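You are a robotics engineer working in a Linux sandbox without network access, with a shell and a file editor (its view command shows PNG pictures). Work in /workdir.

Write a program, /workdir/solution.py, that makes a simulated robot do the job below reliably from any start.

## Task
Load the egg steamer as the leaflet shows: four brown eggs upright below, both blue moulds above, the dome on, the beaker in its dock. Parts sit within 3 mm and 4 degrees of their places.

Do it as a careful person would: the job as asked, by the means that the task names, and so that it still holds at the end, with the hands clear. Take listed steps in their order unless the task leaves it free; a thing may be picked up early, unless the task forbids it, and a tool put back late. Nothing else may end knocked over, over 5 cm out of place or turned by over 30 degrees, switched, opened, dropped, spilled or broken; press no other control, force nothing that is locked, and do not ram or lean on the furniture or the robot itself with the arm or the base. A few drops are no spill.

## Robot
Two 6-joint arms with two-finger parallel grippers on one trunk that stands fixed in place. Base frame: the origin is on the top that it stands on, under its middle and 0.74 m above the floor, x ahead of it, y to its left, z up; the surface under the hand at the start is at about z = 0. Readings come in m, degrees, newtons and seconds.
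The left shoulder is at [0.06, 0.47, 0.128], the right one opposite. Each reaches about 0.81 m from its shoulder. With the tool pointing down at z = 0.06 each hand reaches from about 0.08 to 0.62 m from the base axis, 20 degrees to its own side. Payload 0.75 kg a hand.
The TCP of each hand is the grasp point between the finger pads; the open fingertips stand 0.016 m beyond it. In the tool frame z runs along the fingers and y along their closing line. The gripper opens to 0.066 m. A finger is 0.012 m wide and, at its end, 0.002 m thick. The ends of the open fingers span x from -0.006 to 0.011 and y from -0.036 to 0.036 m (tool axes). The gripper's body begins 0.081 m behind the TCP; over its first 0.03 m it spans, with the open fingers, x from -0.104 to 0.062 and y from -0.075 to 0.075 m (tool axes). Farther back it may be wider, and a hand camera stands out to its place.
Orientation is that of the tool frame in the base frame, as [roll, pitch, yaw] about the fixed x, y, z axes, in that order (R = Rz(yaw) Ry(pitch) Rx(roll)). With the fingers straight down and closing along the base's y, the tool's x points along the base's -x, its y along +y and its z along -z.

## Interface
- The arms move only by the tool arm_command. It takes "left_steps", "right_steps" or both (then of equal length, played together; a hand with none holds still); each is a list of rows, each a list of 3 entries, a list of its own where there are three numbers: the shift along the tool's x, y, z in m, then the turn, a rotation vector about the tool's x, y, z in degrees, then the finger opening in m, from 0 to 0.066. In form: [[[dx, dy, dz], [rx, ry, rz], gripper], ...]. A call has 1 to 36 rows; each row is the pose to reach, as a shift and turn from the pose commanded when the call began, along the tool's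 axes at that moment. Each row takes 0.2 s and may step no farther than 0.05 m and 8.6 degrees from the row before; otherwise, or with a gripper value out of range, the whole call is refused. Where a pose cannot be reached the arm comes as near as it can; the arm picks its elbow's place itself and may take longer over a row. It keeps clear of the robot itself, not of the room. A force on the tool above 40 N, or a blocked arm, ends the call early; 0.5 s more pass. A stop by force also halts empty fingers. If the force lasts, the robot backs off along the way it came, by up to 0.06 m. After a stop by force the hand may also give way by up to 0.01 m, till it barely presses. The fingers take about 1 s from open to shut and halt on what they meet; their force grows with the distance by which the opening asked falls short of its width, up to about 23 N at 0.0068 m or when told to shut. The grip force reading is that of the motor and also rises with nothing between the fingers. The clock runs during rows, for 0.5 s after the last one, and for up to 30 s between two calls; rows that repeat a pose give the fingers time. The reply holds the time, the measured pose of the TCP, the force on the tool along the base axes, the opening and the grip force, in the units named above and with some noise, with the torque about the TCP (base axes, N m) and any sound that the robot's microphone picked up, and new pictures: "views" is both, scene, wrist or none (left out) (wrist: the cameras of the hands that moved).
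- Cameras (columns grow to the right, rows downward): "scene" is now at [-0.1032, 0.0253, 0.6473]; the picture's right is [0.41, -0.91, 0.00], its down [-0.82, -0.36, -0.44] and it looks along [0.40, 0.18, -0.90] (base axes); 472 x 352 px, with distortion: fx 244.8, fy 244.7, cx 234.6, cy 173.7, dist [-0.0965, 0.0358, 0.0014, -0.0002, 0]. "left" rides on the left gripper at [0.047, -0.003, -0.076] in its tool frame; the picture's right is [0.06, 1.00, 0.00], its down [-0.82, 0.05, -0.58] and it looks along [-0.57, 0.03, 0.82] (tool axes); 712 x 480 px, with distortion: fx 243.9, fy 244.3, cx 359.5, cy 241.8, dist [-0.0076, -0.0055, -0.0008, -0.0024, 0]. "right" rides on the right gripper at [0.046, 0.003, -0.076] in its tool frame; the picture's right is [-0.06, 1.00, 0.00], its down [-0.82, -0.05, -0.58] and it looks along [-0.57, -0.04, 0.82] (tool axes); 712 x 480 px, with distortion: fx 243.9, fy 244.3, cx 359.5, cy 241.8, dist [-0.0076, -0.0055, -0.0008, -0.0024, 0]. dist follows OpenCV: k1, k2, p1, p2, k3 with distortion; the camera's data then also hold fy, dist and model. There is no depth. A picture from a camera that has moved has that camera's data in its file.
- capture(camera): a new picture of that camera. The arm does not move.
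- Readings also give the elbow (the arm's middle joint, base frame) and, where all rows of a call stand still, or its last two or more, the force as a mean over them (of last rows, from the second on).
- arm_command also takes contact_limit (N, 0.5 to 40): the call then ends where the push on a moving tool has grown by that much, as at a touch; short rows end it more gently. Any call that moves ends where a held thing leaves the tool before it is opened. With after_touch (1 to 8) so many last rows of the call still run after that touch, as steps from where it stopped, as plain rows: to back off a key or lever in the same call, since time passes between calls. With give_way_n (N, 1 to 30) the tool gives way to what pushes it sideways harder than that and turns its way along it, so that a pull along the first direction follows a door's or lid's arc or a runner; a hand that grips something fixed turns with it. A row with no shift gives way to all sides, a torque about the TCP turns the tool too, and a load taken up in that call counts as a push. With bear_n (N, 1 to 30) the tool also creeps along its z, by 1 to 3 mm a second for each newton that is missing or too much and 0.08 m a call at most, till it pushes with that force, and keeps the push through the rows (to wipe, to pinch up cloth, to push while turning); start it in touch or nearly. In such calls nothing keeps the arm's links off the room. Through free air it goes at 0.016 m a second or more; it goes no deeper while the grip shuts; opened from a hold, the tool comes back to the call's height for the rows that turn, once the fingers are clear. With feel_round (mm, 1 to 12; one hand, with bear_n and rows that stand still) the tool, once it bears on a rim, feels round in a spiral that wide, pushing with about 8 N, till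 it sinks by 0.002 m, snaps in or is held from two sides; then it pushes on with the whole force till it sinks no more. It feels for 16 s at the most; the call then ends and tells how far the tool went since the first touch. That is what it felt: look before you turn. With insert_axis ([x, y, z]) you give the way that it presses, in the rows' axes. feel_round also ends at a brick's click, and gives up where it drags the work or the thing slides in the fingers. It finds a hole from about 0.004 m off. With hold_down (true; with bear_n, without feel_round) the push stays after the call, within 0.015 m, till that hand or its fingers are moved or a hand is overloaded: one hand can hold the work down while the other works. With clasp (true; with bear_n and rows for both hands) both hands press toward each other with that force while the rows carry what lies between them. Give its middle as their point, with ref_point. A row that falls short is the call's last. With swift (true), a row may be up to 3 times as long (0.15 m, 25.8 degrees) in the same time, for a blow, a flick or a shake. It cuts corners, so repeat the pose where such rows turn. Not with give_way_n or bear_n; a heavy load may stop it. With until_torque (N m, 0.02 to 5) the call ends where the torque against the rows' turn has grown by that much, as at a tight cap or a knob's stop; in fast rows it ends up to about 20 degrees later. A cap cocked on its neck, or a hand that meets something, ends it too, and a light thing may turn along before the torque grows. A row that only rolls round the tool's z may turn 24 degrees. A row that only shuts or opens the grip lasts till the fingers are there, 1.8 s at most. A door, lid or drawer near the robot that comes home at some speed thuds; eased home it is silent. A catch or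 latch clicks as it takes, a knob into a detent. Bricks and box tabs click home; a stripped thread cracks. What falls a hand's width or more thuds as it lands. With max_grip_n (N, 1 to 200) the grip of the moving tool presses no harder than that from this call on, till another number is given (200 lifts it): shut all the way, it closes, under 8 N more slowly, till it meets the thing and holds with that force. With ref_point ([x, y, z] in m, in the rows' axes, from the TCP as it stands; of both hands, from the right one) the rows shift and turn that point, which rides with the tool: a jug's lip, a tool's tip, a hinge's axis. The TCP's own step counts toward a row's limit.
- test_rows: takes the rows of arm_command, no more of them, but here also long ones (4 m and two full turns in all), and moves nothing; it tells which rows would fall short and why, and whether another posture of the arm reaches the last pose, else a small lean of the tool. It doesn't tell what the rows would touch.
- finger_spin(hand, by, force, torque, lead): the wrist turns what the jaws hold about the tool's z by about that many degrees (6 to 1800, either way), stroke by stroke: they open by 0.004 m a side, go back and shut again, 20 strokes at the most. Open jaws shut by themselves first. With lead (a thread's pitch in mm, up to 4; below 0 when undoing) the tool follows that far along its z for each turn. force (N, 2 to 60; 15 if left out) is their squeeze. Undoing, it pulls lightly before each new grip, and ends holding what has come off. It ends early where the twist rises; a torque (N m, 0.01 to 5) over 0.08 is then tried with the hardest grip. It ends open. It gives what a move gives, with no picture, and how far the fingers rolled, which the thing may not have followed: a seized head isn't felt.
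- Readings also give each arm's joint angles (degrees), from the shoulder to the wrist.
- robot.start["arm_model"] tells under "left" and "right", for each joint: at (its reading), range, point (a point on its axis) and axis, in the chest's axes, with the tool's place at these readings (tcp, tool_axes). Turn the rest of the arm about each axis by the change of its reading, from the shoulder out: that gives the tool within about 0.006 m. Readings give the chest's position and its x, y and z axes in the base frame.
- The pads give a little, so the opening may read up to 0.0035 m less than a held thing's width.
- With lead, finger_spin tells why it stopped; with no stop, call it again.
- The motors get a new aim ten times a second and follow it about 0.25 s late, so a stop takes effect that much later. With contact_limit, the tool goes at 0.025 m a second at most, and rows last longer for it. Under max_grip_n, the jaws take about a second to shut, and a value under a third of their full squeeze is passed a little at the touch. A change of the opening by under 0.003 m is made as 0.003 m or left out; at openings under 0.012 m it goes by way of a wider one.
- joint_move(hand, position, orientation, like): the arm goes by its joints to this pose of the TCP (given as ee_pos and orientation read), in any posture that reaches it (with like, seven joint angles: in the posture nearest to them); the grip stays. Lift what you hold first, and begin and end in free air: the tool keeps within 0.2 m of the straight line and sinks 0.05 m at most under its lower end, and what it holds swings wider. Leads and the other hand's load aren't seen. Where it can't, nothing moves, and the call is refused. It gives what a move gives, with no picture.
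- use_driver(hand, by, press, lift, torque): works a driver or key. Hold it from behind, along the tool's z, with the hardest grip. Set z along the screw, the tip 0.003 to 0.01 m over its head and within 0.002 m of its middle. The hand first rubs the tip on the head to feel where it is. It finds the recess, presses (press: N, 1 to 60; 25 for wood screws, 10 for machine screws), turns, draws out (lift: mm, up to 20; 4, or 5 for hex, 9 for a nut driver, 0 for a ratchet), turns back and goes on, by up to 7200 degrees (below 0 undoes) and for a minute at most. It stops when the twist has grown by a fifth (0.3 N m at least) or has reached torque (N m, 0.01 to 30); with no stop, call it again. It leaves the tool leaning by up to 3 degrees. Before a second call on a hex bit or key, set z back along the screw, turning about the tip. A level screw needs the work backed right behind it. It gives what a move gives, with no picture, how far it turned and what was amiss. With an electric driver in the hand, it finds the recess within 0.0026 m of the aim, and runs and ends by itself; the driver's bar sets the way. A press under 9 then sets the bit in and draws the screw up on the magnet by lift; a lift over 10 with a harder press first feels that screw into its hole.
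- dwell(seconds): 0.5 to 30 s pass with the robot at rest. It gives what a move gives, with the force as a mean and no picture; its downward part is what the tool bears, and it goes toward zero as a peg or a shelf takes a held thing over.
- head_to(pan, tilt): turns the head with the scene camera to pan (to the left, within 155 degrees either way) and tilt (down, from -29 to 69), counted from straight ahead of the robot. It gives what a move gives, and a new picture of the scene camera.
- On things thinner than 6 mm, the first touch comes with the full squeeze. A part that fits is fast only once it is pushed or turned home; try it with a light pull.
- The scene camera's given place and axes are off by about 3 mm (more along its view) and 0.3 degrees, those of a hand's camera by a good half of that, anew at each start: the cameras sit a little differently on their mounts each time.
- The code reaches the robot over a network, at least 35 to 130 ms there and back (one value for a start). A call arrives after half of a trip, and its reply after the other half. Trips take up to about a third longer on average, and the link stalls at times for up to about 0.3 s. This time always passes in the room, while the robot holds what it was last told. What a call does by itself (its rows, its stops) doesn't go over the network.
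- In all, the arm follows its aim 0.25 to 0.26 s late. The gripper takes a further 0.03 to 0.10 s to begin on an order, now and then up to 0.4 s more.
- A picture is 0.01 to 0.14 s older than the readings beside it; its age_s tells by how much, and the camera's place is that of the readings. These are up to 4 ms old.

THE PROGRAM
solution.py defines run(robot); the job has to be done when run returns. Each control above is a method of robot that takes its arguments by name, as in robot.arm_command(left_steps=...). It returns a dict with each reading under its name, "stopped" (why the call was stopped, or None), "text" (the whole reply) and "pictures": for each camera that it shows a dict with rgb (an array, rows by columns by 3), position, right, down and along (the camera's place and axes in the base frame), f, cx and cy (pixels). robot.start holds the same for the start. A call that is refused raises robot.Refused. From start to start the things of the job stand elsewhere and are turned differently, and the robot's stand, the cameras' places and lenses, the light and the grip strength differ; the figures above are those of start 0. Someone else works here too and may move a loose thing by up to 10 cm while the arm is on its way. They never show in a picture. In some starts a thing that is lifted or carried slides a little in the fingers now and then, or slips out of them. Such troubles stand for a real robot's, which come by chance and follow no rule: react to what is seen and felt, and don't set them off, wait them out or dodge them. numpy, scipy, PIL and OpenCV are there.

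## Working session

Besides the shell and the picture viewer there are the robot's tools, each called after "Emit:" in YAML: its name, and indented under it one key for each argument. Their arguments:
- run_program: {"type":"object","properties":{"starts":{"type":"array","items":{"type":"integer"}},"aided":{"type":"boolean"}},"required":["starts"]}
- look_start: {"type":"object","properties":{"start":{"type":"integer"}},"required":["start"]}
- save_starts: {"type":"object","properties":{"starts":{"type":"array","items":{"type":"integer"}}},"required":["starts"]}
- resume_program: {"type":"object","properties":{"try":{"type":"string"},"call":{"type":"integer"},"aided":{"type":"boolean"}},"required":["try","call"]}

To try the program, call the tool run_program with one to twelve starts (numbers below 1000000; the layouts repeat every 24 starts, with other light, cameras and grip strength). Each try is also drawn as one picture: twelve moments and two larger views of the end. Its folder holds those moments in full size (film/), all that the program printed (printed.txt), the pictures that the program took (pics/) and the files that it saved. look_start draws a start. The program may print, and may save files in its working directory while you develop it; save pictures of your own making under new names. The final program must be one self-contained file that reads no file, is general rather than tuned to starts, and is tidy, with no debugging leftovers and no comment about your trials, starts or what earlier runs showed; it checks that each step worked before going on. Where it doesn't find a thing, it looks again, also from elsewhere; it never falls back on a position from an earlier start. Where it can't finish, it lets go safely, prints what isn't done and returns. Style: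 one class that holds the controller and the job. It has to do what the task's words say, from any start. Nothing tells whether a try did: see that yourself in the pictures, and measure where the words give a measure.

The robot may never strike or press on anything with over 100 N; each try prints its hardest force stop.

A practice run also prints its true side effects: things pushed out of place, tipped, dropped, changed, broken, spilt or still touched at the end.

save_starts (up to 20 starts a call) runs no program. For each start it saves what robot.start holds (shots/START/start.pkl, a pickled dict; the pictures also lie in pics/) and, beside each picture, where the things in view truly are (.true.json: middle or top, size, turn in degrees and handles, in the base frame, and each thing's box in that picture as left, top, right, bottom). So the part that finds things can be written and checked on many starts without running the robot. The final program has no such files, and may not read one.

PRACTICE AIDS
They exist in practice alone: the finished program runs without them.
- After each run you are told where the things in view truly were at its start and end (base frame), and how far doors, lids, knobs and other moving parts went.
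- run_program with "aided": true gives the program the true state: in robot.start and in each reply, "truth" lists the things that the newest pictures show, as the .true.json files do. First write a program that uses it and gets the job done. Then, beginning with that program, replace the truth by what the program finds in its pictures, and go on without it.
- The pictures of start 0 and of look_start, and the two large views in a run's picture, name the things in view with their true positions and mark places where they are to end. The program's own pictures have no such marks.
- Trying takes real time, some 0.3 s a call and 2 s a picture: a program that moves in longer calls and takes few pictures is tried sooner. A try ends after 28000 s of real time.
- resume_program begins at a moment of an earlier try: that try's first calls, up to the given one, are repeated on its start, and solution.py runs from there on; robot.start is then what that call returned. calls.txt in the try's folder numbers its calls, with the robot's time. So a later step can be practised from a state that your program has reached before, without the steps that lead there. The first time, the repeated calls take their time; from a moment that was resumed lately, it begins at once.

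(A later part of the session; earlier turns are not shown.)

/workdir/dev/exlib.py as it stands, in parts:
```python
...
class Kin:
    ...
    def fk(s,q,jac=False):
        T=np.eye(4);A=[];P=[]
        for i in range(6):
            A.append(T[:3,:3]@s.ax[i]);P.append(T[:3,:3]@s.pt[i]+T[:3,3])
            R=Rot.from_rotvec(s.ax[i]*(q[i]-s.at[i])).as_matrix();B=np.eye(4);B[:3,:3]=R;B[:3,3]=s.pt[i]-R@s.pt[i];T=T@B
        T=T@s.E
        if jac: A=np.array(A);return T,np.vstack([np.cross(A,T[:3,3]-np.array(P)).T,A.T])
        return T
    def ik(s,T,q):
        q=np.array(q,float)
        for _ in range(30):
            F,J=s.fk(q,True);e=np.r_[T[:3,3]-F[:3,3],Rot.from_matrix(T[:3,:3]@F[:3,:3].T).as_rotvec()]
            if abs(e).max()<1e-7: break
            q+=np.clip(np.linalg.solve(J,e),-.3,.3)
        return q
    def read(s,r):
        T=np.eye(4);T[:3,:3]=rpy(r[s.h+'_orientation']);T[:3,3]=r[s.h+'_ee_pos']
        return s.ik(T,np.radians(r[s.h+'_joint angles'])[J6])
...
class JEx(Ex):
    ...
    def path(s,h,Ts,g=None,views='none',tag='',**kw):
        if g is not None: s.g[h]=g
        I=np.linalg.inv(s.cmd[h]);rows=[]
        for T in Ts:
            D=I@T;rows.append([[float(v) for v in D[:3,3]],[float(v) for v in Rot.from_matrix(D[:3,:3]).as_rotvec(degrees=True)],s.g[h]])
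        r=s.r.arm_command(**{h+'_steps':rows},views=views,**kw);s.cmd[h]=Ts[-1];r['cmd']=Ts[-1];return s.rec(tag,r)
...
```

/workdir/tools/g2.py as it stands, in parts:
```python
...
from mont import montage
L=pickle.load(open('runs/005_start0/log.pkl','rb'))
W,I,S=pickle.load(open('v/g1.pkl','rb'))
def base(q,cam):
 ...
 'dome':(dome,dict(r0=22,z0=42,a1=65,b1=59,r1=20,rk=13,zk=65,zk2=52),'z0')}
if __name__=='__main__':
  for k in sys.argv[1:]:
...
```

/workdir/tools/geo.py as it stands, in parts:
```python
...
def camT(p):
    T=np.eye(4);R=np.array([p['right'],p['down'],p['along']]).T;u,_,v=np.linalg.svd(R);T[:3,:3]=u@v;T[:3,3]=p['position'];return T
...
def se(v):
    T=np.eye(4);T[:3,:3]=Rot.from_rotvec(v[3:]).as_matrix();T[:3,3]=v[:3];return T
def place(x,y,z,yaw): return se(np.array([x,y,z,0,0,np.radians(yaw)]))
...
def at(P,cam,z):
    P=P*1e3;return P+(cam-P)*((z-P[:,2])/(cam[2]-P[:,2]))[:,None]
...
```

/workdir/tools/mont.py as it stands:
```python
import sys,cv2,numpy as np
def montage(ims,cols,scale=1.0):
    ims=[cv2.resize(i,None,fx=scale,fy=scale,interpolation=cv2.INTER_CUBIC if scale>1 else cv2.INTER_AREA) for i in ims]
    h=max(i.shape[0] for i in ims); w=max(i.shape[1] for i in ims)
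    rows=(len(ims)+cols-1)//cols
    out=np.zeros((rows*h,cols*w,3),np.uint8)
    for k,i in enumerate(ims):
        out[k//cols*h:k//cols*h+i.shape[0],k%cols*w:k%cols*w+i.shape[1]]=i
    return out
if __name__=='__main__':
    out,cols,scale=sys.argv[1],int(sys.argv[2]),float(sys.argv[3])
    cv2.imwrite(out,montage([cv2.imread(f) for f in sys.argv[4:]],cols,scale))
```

```bash
cd /workdir; cat > tools/band.py <<'E'
import sys,pickle;sys.path.insert(0,'dev');sys.path.insert(0,'tools')
from exlib import *
import cv2
from mont import montage
np.set_printoptions(precision=2,suppress=True,linewidth=170)
for run in ('008_start0','008_start5'):
    L=pickle.load(open(f'runs/{run}/log.pkl','rb'));K={h:Kin(L[0][1],h) for h in ('left','right')}
    k=K['left'];q0=None
    if run=='008_start0':
      for tag,r in L:
        if tag in('tiny','rest'):
            q=k.read(r);qc=k.ik(r['cmd'],q) if 'cmd' in r else qc
            if q0 is None:q0=q
            print(tag,np.degrees(q-q0),np.degrees(qc-q))
    for h in K:
        k=K[h];B=[r for t,r in L if t=='band'+h]
        for i in range(0,len(B),4):
            q=[k.read(r) for r in B[i:i+4]];lag=np.degrees([k.ik(r['cmd'],a)-a for r,a in zip(B[i:i+4],q)])
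            up=lag[:2].mean(0);dn=lag[2:].mean(0)
            print(h,np.degrees(q[0]).round(),'mid',(up+dn)/2,'half',abs(up-dn)/2)
ims=[r['pictures']['right']['rgb'][:,:,::-1] for t,r in L if t=='see']
ims=[cv2.rotate((255*(i/255.)**.6).astype(np.uint8),cv2.ROTATE_180) for i in ims]
cv2.imwrite('v/a.png',montage(ims,2))
E
python3 tools/band.py
```

```text
tiny [0. 0. 0. 0. 0. 0.] [ 0.1  -0.15 -0.78  0.31 -0.04 -0.04]
tiny [ 0.18  0.09 -0.14  0.02  0.04  0.29] [-0.04 -0.19 -0.69  0.34 -0.03 -0.28]
tiny [ 0.2   0.25 -0.31  0.02  0.04  0.3 ] [-0.   -0.31 -0.58  0.39  0.02 -0.25]
tiny [ 0.2   0.25 -0.33  0.02  0.06  0.3 ] [ 0.05 -0.26 -0.61  0.44  0.05 -0.2 ]
tiny [ 0.35  0.28 -0.43  0.02  0.14  0.46] [-0.06 -0.23 -0.55  0.48  0.02 -0.3 ]
tiny [ 0.39  0.33 -0.43  0.56  0.27 -0.05] [-0.04 -0.23 -0.6   0.   -0.06  0.25]
tiny [ 0.39  0.39 -0.52  0.56  0.3  -0.04] [ 0.   -0.24 -0.56  0.05 -0.04  0.3 ]
tiny [ 0.39  0.44 -0.6   0.57  0.32  0.16] [ 0.06 -0.25 -0.53  0.09 -0.01  0.15]
tiny [ 0.39  0.45 -0.62  0.57  0.34  0.16] [ 0.11 -0.2  -0.56  0.14  0.02  0.2 ]
tiny [ 0.4   0.48 -0.59  0.57  0.27  0.16] [ 0.15 -0.19 -0.65  0.19  0.14  0.24]
tiny [ 0.54  0.46 -0.57  0.58  0.25  0.4 ] [ 0.06 -0.12 -0.72  0.23  0.21  0.05]
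tiny [ 0.66  0.46 -0.62  0.59  0.31  0.53] [-0.01 -0.07 -0.71  0.27  0.2  -0.02]
tiny [ 0.66  0.48 -0.64  0.59  0.31  0.52] [ 0.04 -0.03 -0.74  0.32  0.25  0.03]
tiny [ 0.73  0.81 -0.97  0.82  0.77  0.63] [ 0.02 -0.31 -0.46  0.14 -0.16 -0.02]
tiny [ 0.74  0.83 -1.02  0.82  0.79  0.64] [ 0.06 -0.28 -0.47  0.19 -0.13  0.01]
tiny [ 0.72  1.02 -1.18  0.82  0.76  0.73] [ 0.12 -0.42 -0.36  0.23 -0.05 -0.02]
tiny [ 0.74  1.04 -1.22  0.83  0.78  0.74] [ 0.16 -0.39 -0.36  0.28 -0.02  0.02]
rest [ 0.74  1.04 -1.22  0.83  0.78  0.74] [ 0.16 -0.39 -0.36  0.28 -0.02  0.02]
rest [ 0.75  1.05 -1.25  0.83  0.8   0.76] [ 0.14 -0.4  -0.33  0.28 -0.04 -0.  ]
rest [ 0.75  1.07 -1.27  0.83  0.8   0.75] [ 0.15 -0.42 -0.31  0.28 -0.04  0.  ]
rest [ 0.75  1.07 -1.27  0.83  0.8   0.75] [ 0.15 -0.42 -0.31  0.28 -0.04  0.  ]
rest [ 0.76  1.07 -1.3   0.83  0.82  0.77] [ 0.13 -0.42 -0.29  0.28 -0.06 -0.01]
rest [ 0.76  1.09 -1.32  0.83  0.82  0.77] [ 0.14 -0.44 -0.27  0.28 -0.06 -0.01]
rest [ 0.78  1.1  -1.33  0.82  0.83  0.69] [ 0.12 -0.45 -0.26  0.29 -0.07  0.07]
rest [ 0.78  1.1  -1.35  0.82  0.85  0.69] [ 0.12 -0.45 -0.24  0.28 -0.09  0.07]
left [34.  9. 96.  1. 78. 34.] mid [-0.03 -0.99 -0.17  0.05 -0.09 -0.09] half [0.23 0.62 0.38 0.1  0.02 0.15]
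left [79. 18. 86. -1. 79. 17.] mid [ 0.11 -1.11 -0.23  0.04 -0.12 -0.05] half [0.21 0.71 0.46 0.12 0.25 0.17]
left [  5. -28. 134.  -1.  76.   7.] mid [ 0.   -0.42 -0.21  0.09  0.02 -0.13] half [0.13 0.33 0.45 0.15 0.29 0.04]
left [-12.   9.  98.   1.  75.   9.] mid [-0.15 -0.66 -0.41 -0.03 -0.2  -0.18] half [0.3  0.68 0.55 0.28 0.   0.07]
left [51. 28. 60.  0. 84. 19.] mid [  4.91  22.26 -44.6   -0.38  19.84  -3.07] half [0.   0.09 0.99 0.47 0.08 0.13]
left [ 73. -24. 132.  -2.  83.  -9.] mid [-2.96  8.46 -8.38 -2.83 -2.04 -9.88] half [0.44 0.02 0.5  0.04 0.94 0.38]
left [ 36.  -7.  92.  14.  83. -46.] mid [  5.82  11.07 -15.66   0.22   2.51  -1.21] half [0.1  0.94 1.27 0.14 0.72 0.26]
right [34.  6. 94. -1. 78. 36.] mid [-0.03 -0.83 -0.27  0.14 -0.21 -0.13] half [0.22 0.7  0.33 0.17 0.29 0.04]
right [79. 18. 86.  1. 78. 19.] mid [-0.03 -0.93 -0.35 -0.05 -0.11 -0.08] half [0.09 0.52 0.21 0.25 0.45 0.15]
right [  7. -31. 136.  -1.  74.   7.] mid [ 0.05 -0.27 -0.38  0.02  0.08  0.08] half [0.19 0.52 0.59 0.18 0.32 0.13]
right [52. 31. 63. -2. 83. 19.] mid [  1.53  24.37 -49.02  -0.56  21.53  -3.96] half [0.14 1.61 2.39 0.14 1.19 0.02]
right [ 76. -21. 130.   1.  83.  -8.] mid [ -6.76   9.02  -8.26  -3.26  -2.56 -10.77] half [0.53 0.62 1.05 0.09 0.92 0.77]
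right [ 37.  -8.  92.  16.  85. -48.] mid [  2.58  11.8  -16.16   0.05   2.45  -1.82] half [0.1  0.59 0.93 0.26 0.28 0.2 ]
left [34.  9. 96.  1. 78. 34.] mid [-0.09 -1.06 -0.3  -0.02  0.04 -0.01] half [0.22 0.45 0.52 0.19 0.18 0.12]
left [79. 17. 86. -1. 79. 17.] mid [-0.04 -1.02 -0.5   0.06  0.05 -0.19] half [0.13 0.73 0.35 0.17 0.2  0.17]
left [  5. -28. 134.  -1.  76.   7.] mid [ 0.13 -0.06 -0.42 -0.04 -0.19 -0.02] half [0.1  0.31 0.47 0.24 0.21 0.19]
left [-13.   9.  98.   1.  75.   9.] mid [ 0.14 -0.55 -0.65 -0.06 -0.09  0.04] half [0.17 0.61 0.24 0.16 0.29 0.21]
left [51. 28. 60. -0. 84. 19.] mid [  4.94  22.82 -45.    -0.36  19.98  -3.04] half [0.06 0.56 0.08 0.44 0.44 0.16]
left [ 72. -24. 133.  -2.  81. -10.] mid [-2.29  8.54 -9.2  -2.78 -1.04 -9.33] half [0.21 0.02 0.51 0.07 0.88 0.27]
left [ 36.  -7.  92.  14.  83. -46.] mid [  6.18  11.81 -16.74   0.11   3.05  -0.93] half [0.12 0.99 1.58 0.14 0.95 0.38]
right [34.  6. 94. -1. 78. 35.] mid [ 0.01 -0.96 -0.24 -0.05 -0.04  0.02] half [0.19 0.63 0.43 0.06 0.27 0.08]
right [79. 17. 86.  1. 77. 19.] mid [-0.09 -0.99 -0.48 -0.03  0.06 -0.12] half [0.11 0.77 0.38 0.35 0.33 0.12]
right [  6. -31. 136.  -1.  74.   6.] mid [ 0.21 -0.49 -0.29  0.01  0.06  0.34] half [0.17 0.53 0.44 0.14 0.16 0.1 ]
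right [ 53.  30.  62. -10.  84.  26.] mid [  1.45  24.06 -48.69  -1.15  20.56  -7.06] half [0.09 0.96 1.86 0.12 0.86 0.32]
right [ 75. -21. 130.   1.  83.  -8.] mid [ -6.33   8.73  -8.32  -3.18  -2.06 -10.29] half [0.65 0.56 1.01 0.07 0.92 0.86]
right [ 37.  -8.  92.  16.  85. -48.] mid [  2.82  12.1  -16.03  -0.14   2.07  -1.65] half [0.12 0.63 1.19 0.24 0.2  0.2 ]
```

View /workdir/v/a.png

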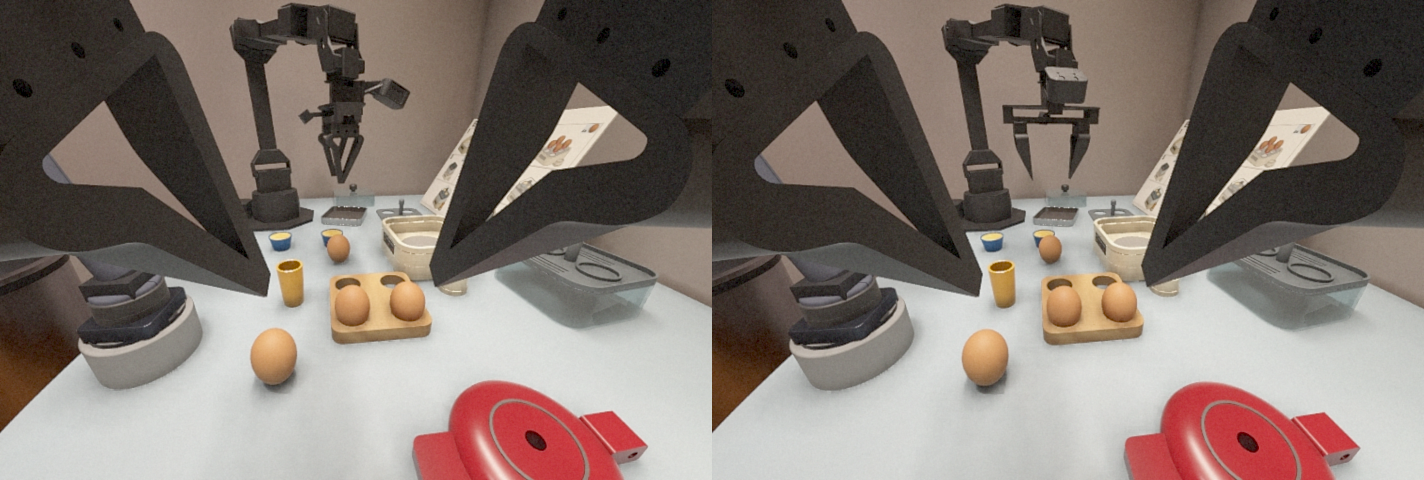

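```bash
cd /workdir
cat > tools/cal.py <<'E'
import sys,pickle;sys.path.insert(0,'dev');sys.path.insert(0,'tools')
from exlib import *
from geo import *
def grav(k,q):
    T=np.eye(4);A=[];P=[]
    for i in range(6):
        A.append(T[:3,:3]@k.ax[i]);P.append(T[:3,:3]@k.pt[i]+T[:3,3])
        R=Rot.from_rotvec(k.ax[i]*(q[i]-k.at[i])).as_matrix();B=np.eye(4);B[:3,:3]=R;B[:3,3]=k.pt[i]-R@k.pt[i];T=T@B
    T=T@k.E
    ms=[(1,.8,P[1]+.66*(P[2]-P[1])),(2,1.1,P[2]+.5*(P[4]-P[2])),(5,1.1,P[4]+.4*(T[:3,3]-P[4]))]
    return np.array([sum(A[j]@np.cross(c-P[j],[0,0,-9.81*m]) for n,m,c in ms if n>=j) for j in range(6)])
def fit(k,data,W0,label):
    names=list(W0)
    G=[grav(k,d[1]) for d in data]
    def res(x):
        o=[]
        for (n,q,C0,Tco),g in zip(data,G):
            X=np.linalg.inv(k.fk(q))@C0
            C=k.fk(q+np.radians(x[:6]+x[6:12]*g))@X@se(x[12:18]*[1e-3,1e-3,1e-3,.01745,.01745,.01745])
            j=18+3*names.index(n);W=W0[n]@place(x[j]*1e-3,x[j+1]*1e-3,0,x[j+2])
            D=np.linalg.inv(W)@C@Tco@place(0,0,.04,0);D[2,3]-=.04
            o.append(np.r_[D[:3,3]*1e3/[.2,.2,.3],Rot.from_matrix(D[:3,:3]).as_rotvec(degrees=True)/.15])
        return np.r_[np.concatenate(o),x[:6]/2,x[6:12]/.3,x[12:15]/1.5,x[15:18]/.2,x[18:]/.4]
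    r=least_squares(res,np.zeros(18+3*len(names)));x=r.x
    print(label,'off',x[:6],'comp',x[6:12],'he',x[12:18],'obj',x[18:])
    e=r.fun[:6*len(data)].reshape(-1,6)*[.2,.2,.3,.15,.15,.15]
    for d,v in zip(data,e): print('  ',d[0],v)
if __name__=='__main__':
    L=pickle.load(open('runs/005_start0/log.pkl','rb'));k=Kin(L[0][1],'left');W,I,S=pickle.load(open('v/g1.pkl','rb'));W.pop('pan');data=[]
    for n in W:
        for i,T in zip(I[n],pickle.load(open(f'v/{n}0.pkl','rb'))[0]): data.append((n,k.read(L[i][1]),camT(L[i][1]['pictures']['left']),T))
    fit(k,data,W,'005')
    L=pickle.load(open('runs/006_start1/log.pkl','rb'));k=Kin(L[0][1],'left');W={'base':place(.383,.24,0,-81)@place(-.023,0,0,0)}
    D=pickle.load(open('runs/006_start1/cams.pkl','rb'));D=D[:1]+D[11:12]+D[-10:]
    fit(k,[('base',q,C0,np.linalg.inv(C)@W['base']) for t,q,C0,C,_ in D],W,'006')
    for run in ('008_start0','008_start5'):
        L=pickle.load(open(f'runs/{run}/log.pkl','rb'))
        for h,n in (('left',16),('right',12)):
            k=Kin(L[0][1],h);B=[r for t,r in L if t=='band'+h][:n]
            for i in range(0,n,4):
                q=[k.read(r) for r in B[i:i+4]];lag=np.degrees([k.ik(r['cmd'],a)-a for r,a in zip(B[i:i+4],q)]);up=lag[:2].mean(0);dn=lag[2:].mean(0)
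                print(grav(k,q[0])[[1,2,4]],((up+dn)/2)[[1,2]],(abs(up-dn)/2)[[1,2]])
E
python3 tools/cal.py
```

```text
005 off [ 0.11  0.46  0.71 -0.57  0.93 -0.39] comp [-0.   -0.03 -0.25 -0.02  0.31 -0.  ] he [-0.81 -0.51 -1.43 -0.22  0.21  0.17] obj [ 0.96 -1.16 -0.28  0.55 -1.84  0.1   1.05 -2.1   0.2   1.65  1.71 -0.08]
   base [-0.25 -0.35 -1.32  0.   -0.34 -0.  ]
   base [ 0.17  0.36 -0.69 -0.18 -0.16  0.1 ]
   base [ 0.31  0.25 -0.66  0.2  -0.29 -0.02]
   base [ 0.06 -0.48 -0.66 -0.14 -0.24 -0.16]
   base [-0.05 -0.07 -1.   -0.01 -0.41  0.04]
   tier [-0.05  0.14  0.72 -0.38 -0.   -0.16]
   tier [ 0.29  0.85 -0.05  0.24 -0.46  0.12]
   tier [ 0.12 -1.03 -0.85  0.07 -0.5  -0.01]
   tier [-0.22 -0.42 -0.57 -0.02 -0.53  0.07]
   rack [ 0.04 -0.05  1.38 -0.05  0.27 -0.1 ]
   rack [ 0.2   0.02  0.49 -0.06  0.02 -0.03]
   rack [-0.23  0.15  0.14 -0.06 -0.11  0.15]
   rack [ 0.25 -0.64 -0.24 -0.31  0.16  0.01]
   dome [ 0.17  0.49  0.54  0.09 -0.28 -0.13]
   dome [ 0.53 -0.13  1.42  0.32 -0.14 -0.13]
   dome [ 0.04 -0.22  1.08  0.2   0.32  0.06]
   dome [-0.33  0.29  0.42  0.04  0.44  0.18]
006 off [-1.4  -0.18  0.97  2.91  0.6  -2.21] comp [ 0.   -0.01 -0.22  0.24  0.09 -0.  ] he [-0.64 -0.23 -4.19 -0.01 -0.02  0.02] obj [-0.1  -0.2   0.31]
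   base [ 0.62 -1.07 -0.   -0.02  0.09 -0.07]
   base [-0.72  0.46  0.24  0.19  0.14  0.12]
   base [-0.08 -0.19  0.41  0.13  0.08  0.01]
   base [-0.28  0.33 -0.06  0.02  0.06  0.16]
   base [ 1.03  0.05 -0.39 -0.24  0.6  -0.25]
   base [-0.21 -0.03  0.23  0.13 -0.12  0.06]
   base [-0.26  0.37  0.42  0.   -0.13 -0.01]
   base [-0.04  0.09 -0.26  0.17 -0.03 -0.03]
   base [-0.06 -0.08 -0.05  0.26  0.11  0.04]
   base [-0.25  0.22  0.33 -0.01 -0.04  0.02]
   base [-0.11  0.05  0.02 -0.03 -0.03 -0.02]
   base [ 0.33 -0.25 -0.95  0.21 -0.02  0.02]
[ 7.48  4.65 -0.04] [-0.99 -0.17] [0.62 0.38]
[ 8.62  4.69 -0.03] [-1.11 -0.23] [0.71 0.46]
[ 2.28  4.64 -0.03] [-0.42 -0.21] [0.33 0.45]
[ 7.49  4.61 -0.03] [-0.66 -0.41] [0.68 0.55]
[7.28 4.81 0.03] [-0.83 -0.27] [0.7  0.33]
[ 8.65  4.71 -0.02] [-0.93 -0.35] [0.52 0.21]
[1.9  4.69 0.01] [-0.27 -0.38] [0.52 0.59]
[ 7.5   4.63 -0.05] [-1.06 -0.3 ] [0.45 0.52]
[ 8.62  4.69 -0.03] [-1.02 -0.5 ] [0.73 0.35]
[ 2.22  4.64 -0.03] [-0.06 -0.42] [0.31 0.47]
[ 7.44  4.6  -0.03] [-0.55 -0.65] [0.61 0.24]
[7.28 4.81 0.03] [-0.96 -0.24] [0.63 0.43]
[ 8.63  4.71 -0.01] [-0.99 -0.48] [0.77 0.38]
[1.94 4.68 0.  ] [-0.49 -0.29] [0.53 0.44]
```

```bash
cd /workdir; python3 - <<'E'
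import sys,pickle;sys.path.insert(0,'tools')
import cv2,numpy as np
from mont import montage
L=pickle.load(open('runs/006_start1/log.pkl','rb'))
G=[r for t,r in L if t=='grip']
ims=[]
for r in (G[5],G[2]):
    im=(255*(r['pictures']['left']['rgb'][150:,:,::-1]/255.)**.45).astype(np.uint8);im=cv2.resize(im,None,fx=2,fy=2)
    for x in range(0,712,50): cv2.line(im,(2*x,0),(2*x,8),(0,0,255));cv2.putText(im,str(x),(2*x,20),0,.4,(0,0,255))
    for y in range(150,480,50): cv2.line(im,(0,2*(y-150)),(8,2*(y-150)),(0,0,255));cv2.putText(im,str(y),(10,2*(y-150)+4),0,.4,(0,0,255))
    ims.append(im);print(r['left_finger_gap'])
cv2.imwrite('v/a.png',montage(ims,1))
E
```

```text
0.0657
0.02
```

View /workdir/v/a.png

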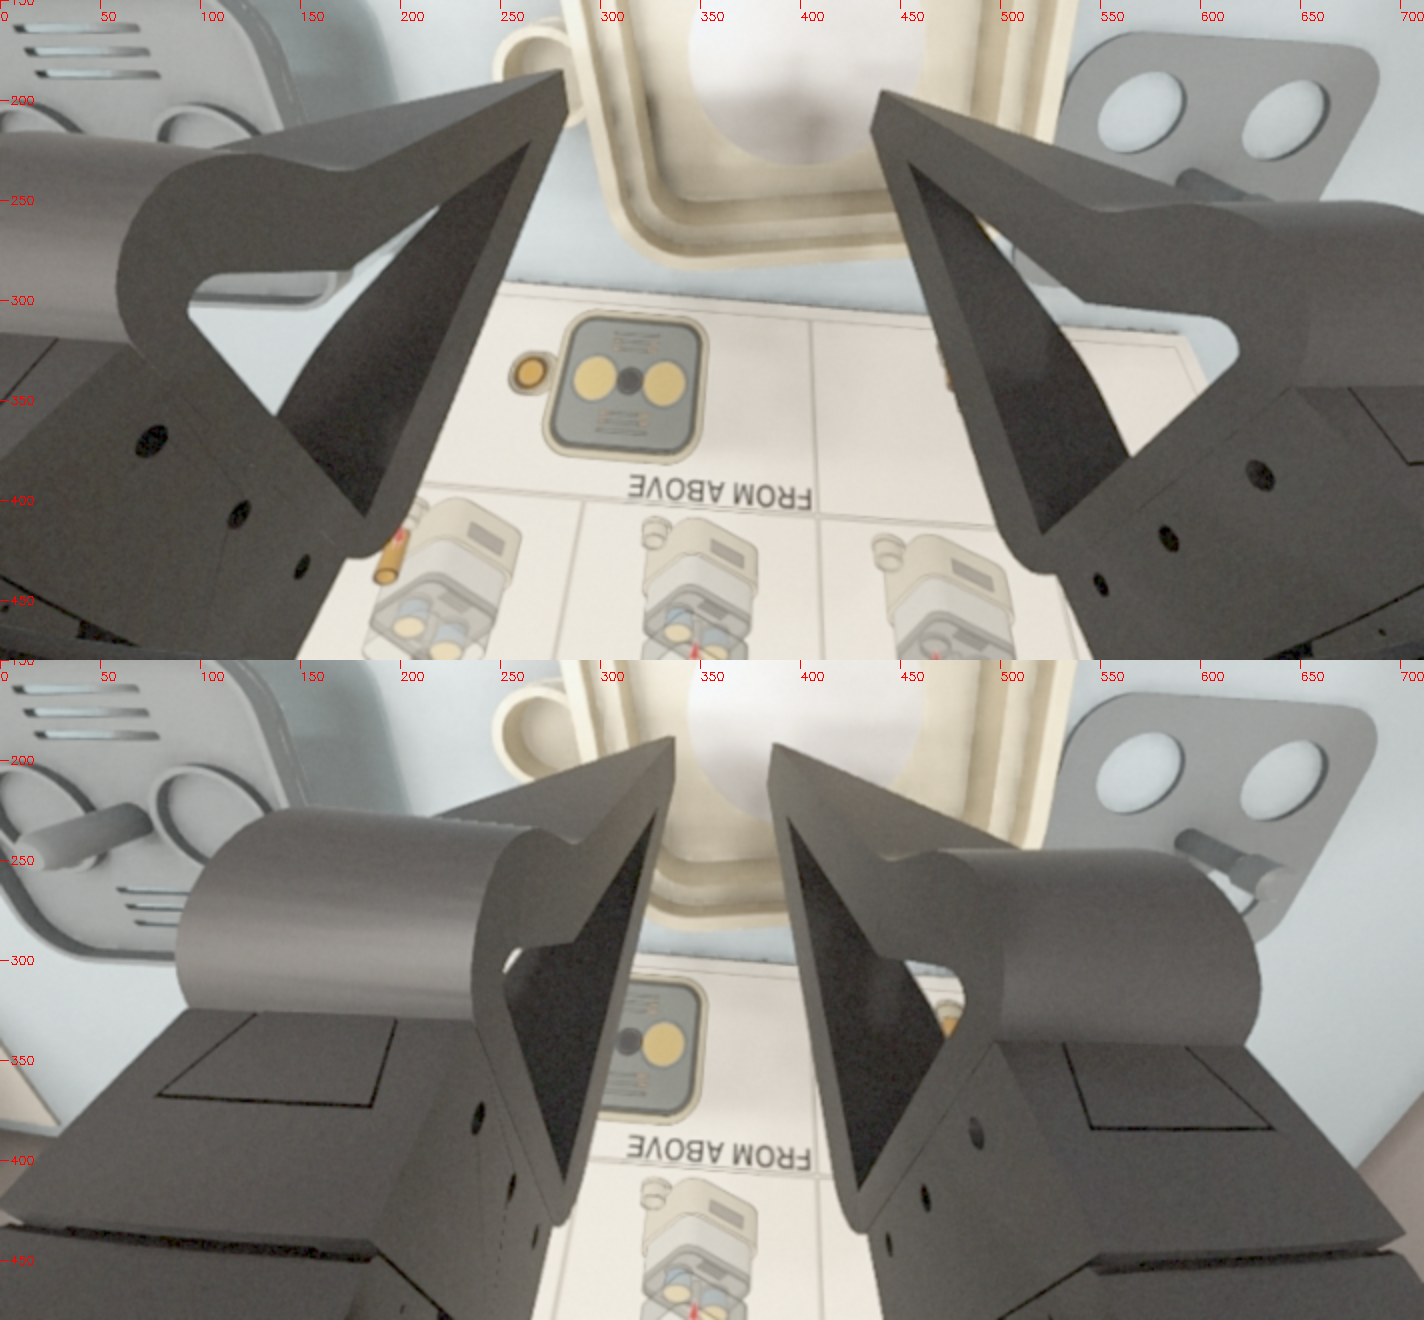

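```bash
cd /workdir; ls; ls dev tools runs; wc -l dev/* tools/*
```

```text
dev
pics
runs
shots
solution.py
start0
tools
v
dev:
ex1.py
ex2.py
ex3.py
ex4.py
exlib.py

runs:
002_start1
004_start0
005_start0
006_start1
007_start0
007_start5
008_start0
008_start5

tools:
band.py
cal.py
g1.py
g2.py
g3.py
geo.py
mont.py
tab.py
   10 dev/ex1.py
   27 dev/ex2.py
   19 dev/ex3.py
   25 dev/ex4.py
   74 dev/exlib.py
   23 tools/band.py
   42 tools/cal.py
   19 tools/g1.py
   73 tools/g2.py
   23 tools/g3.py
  113 tools/geo.py
   12 tools/mont.py
   15 tools/tab.py
  475 total
```

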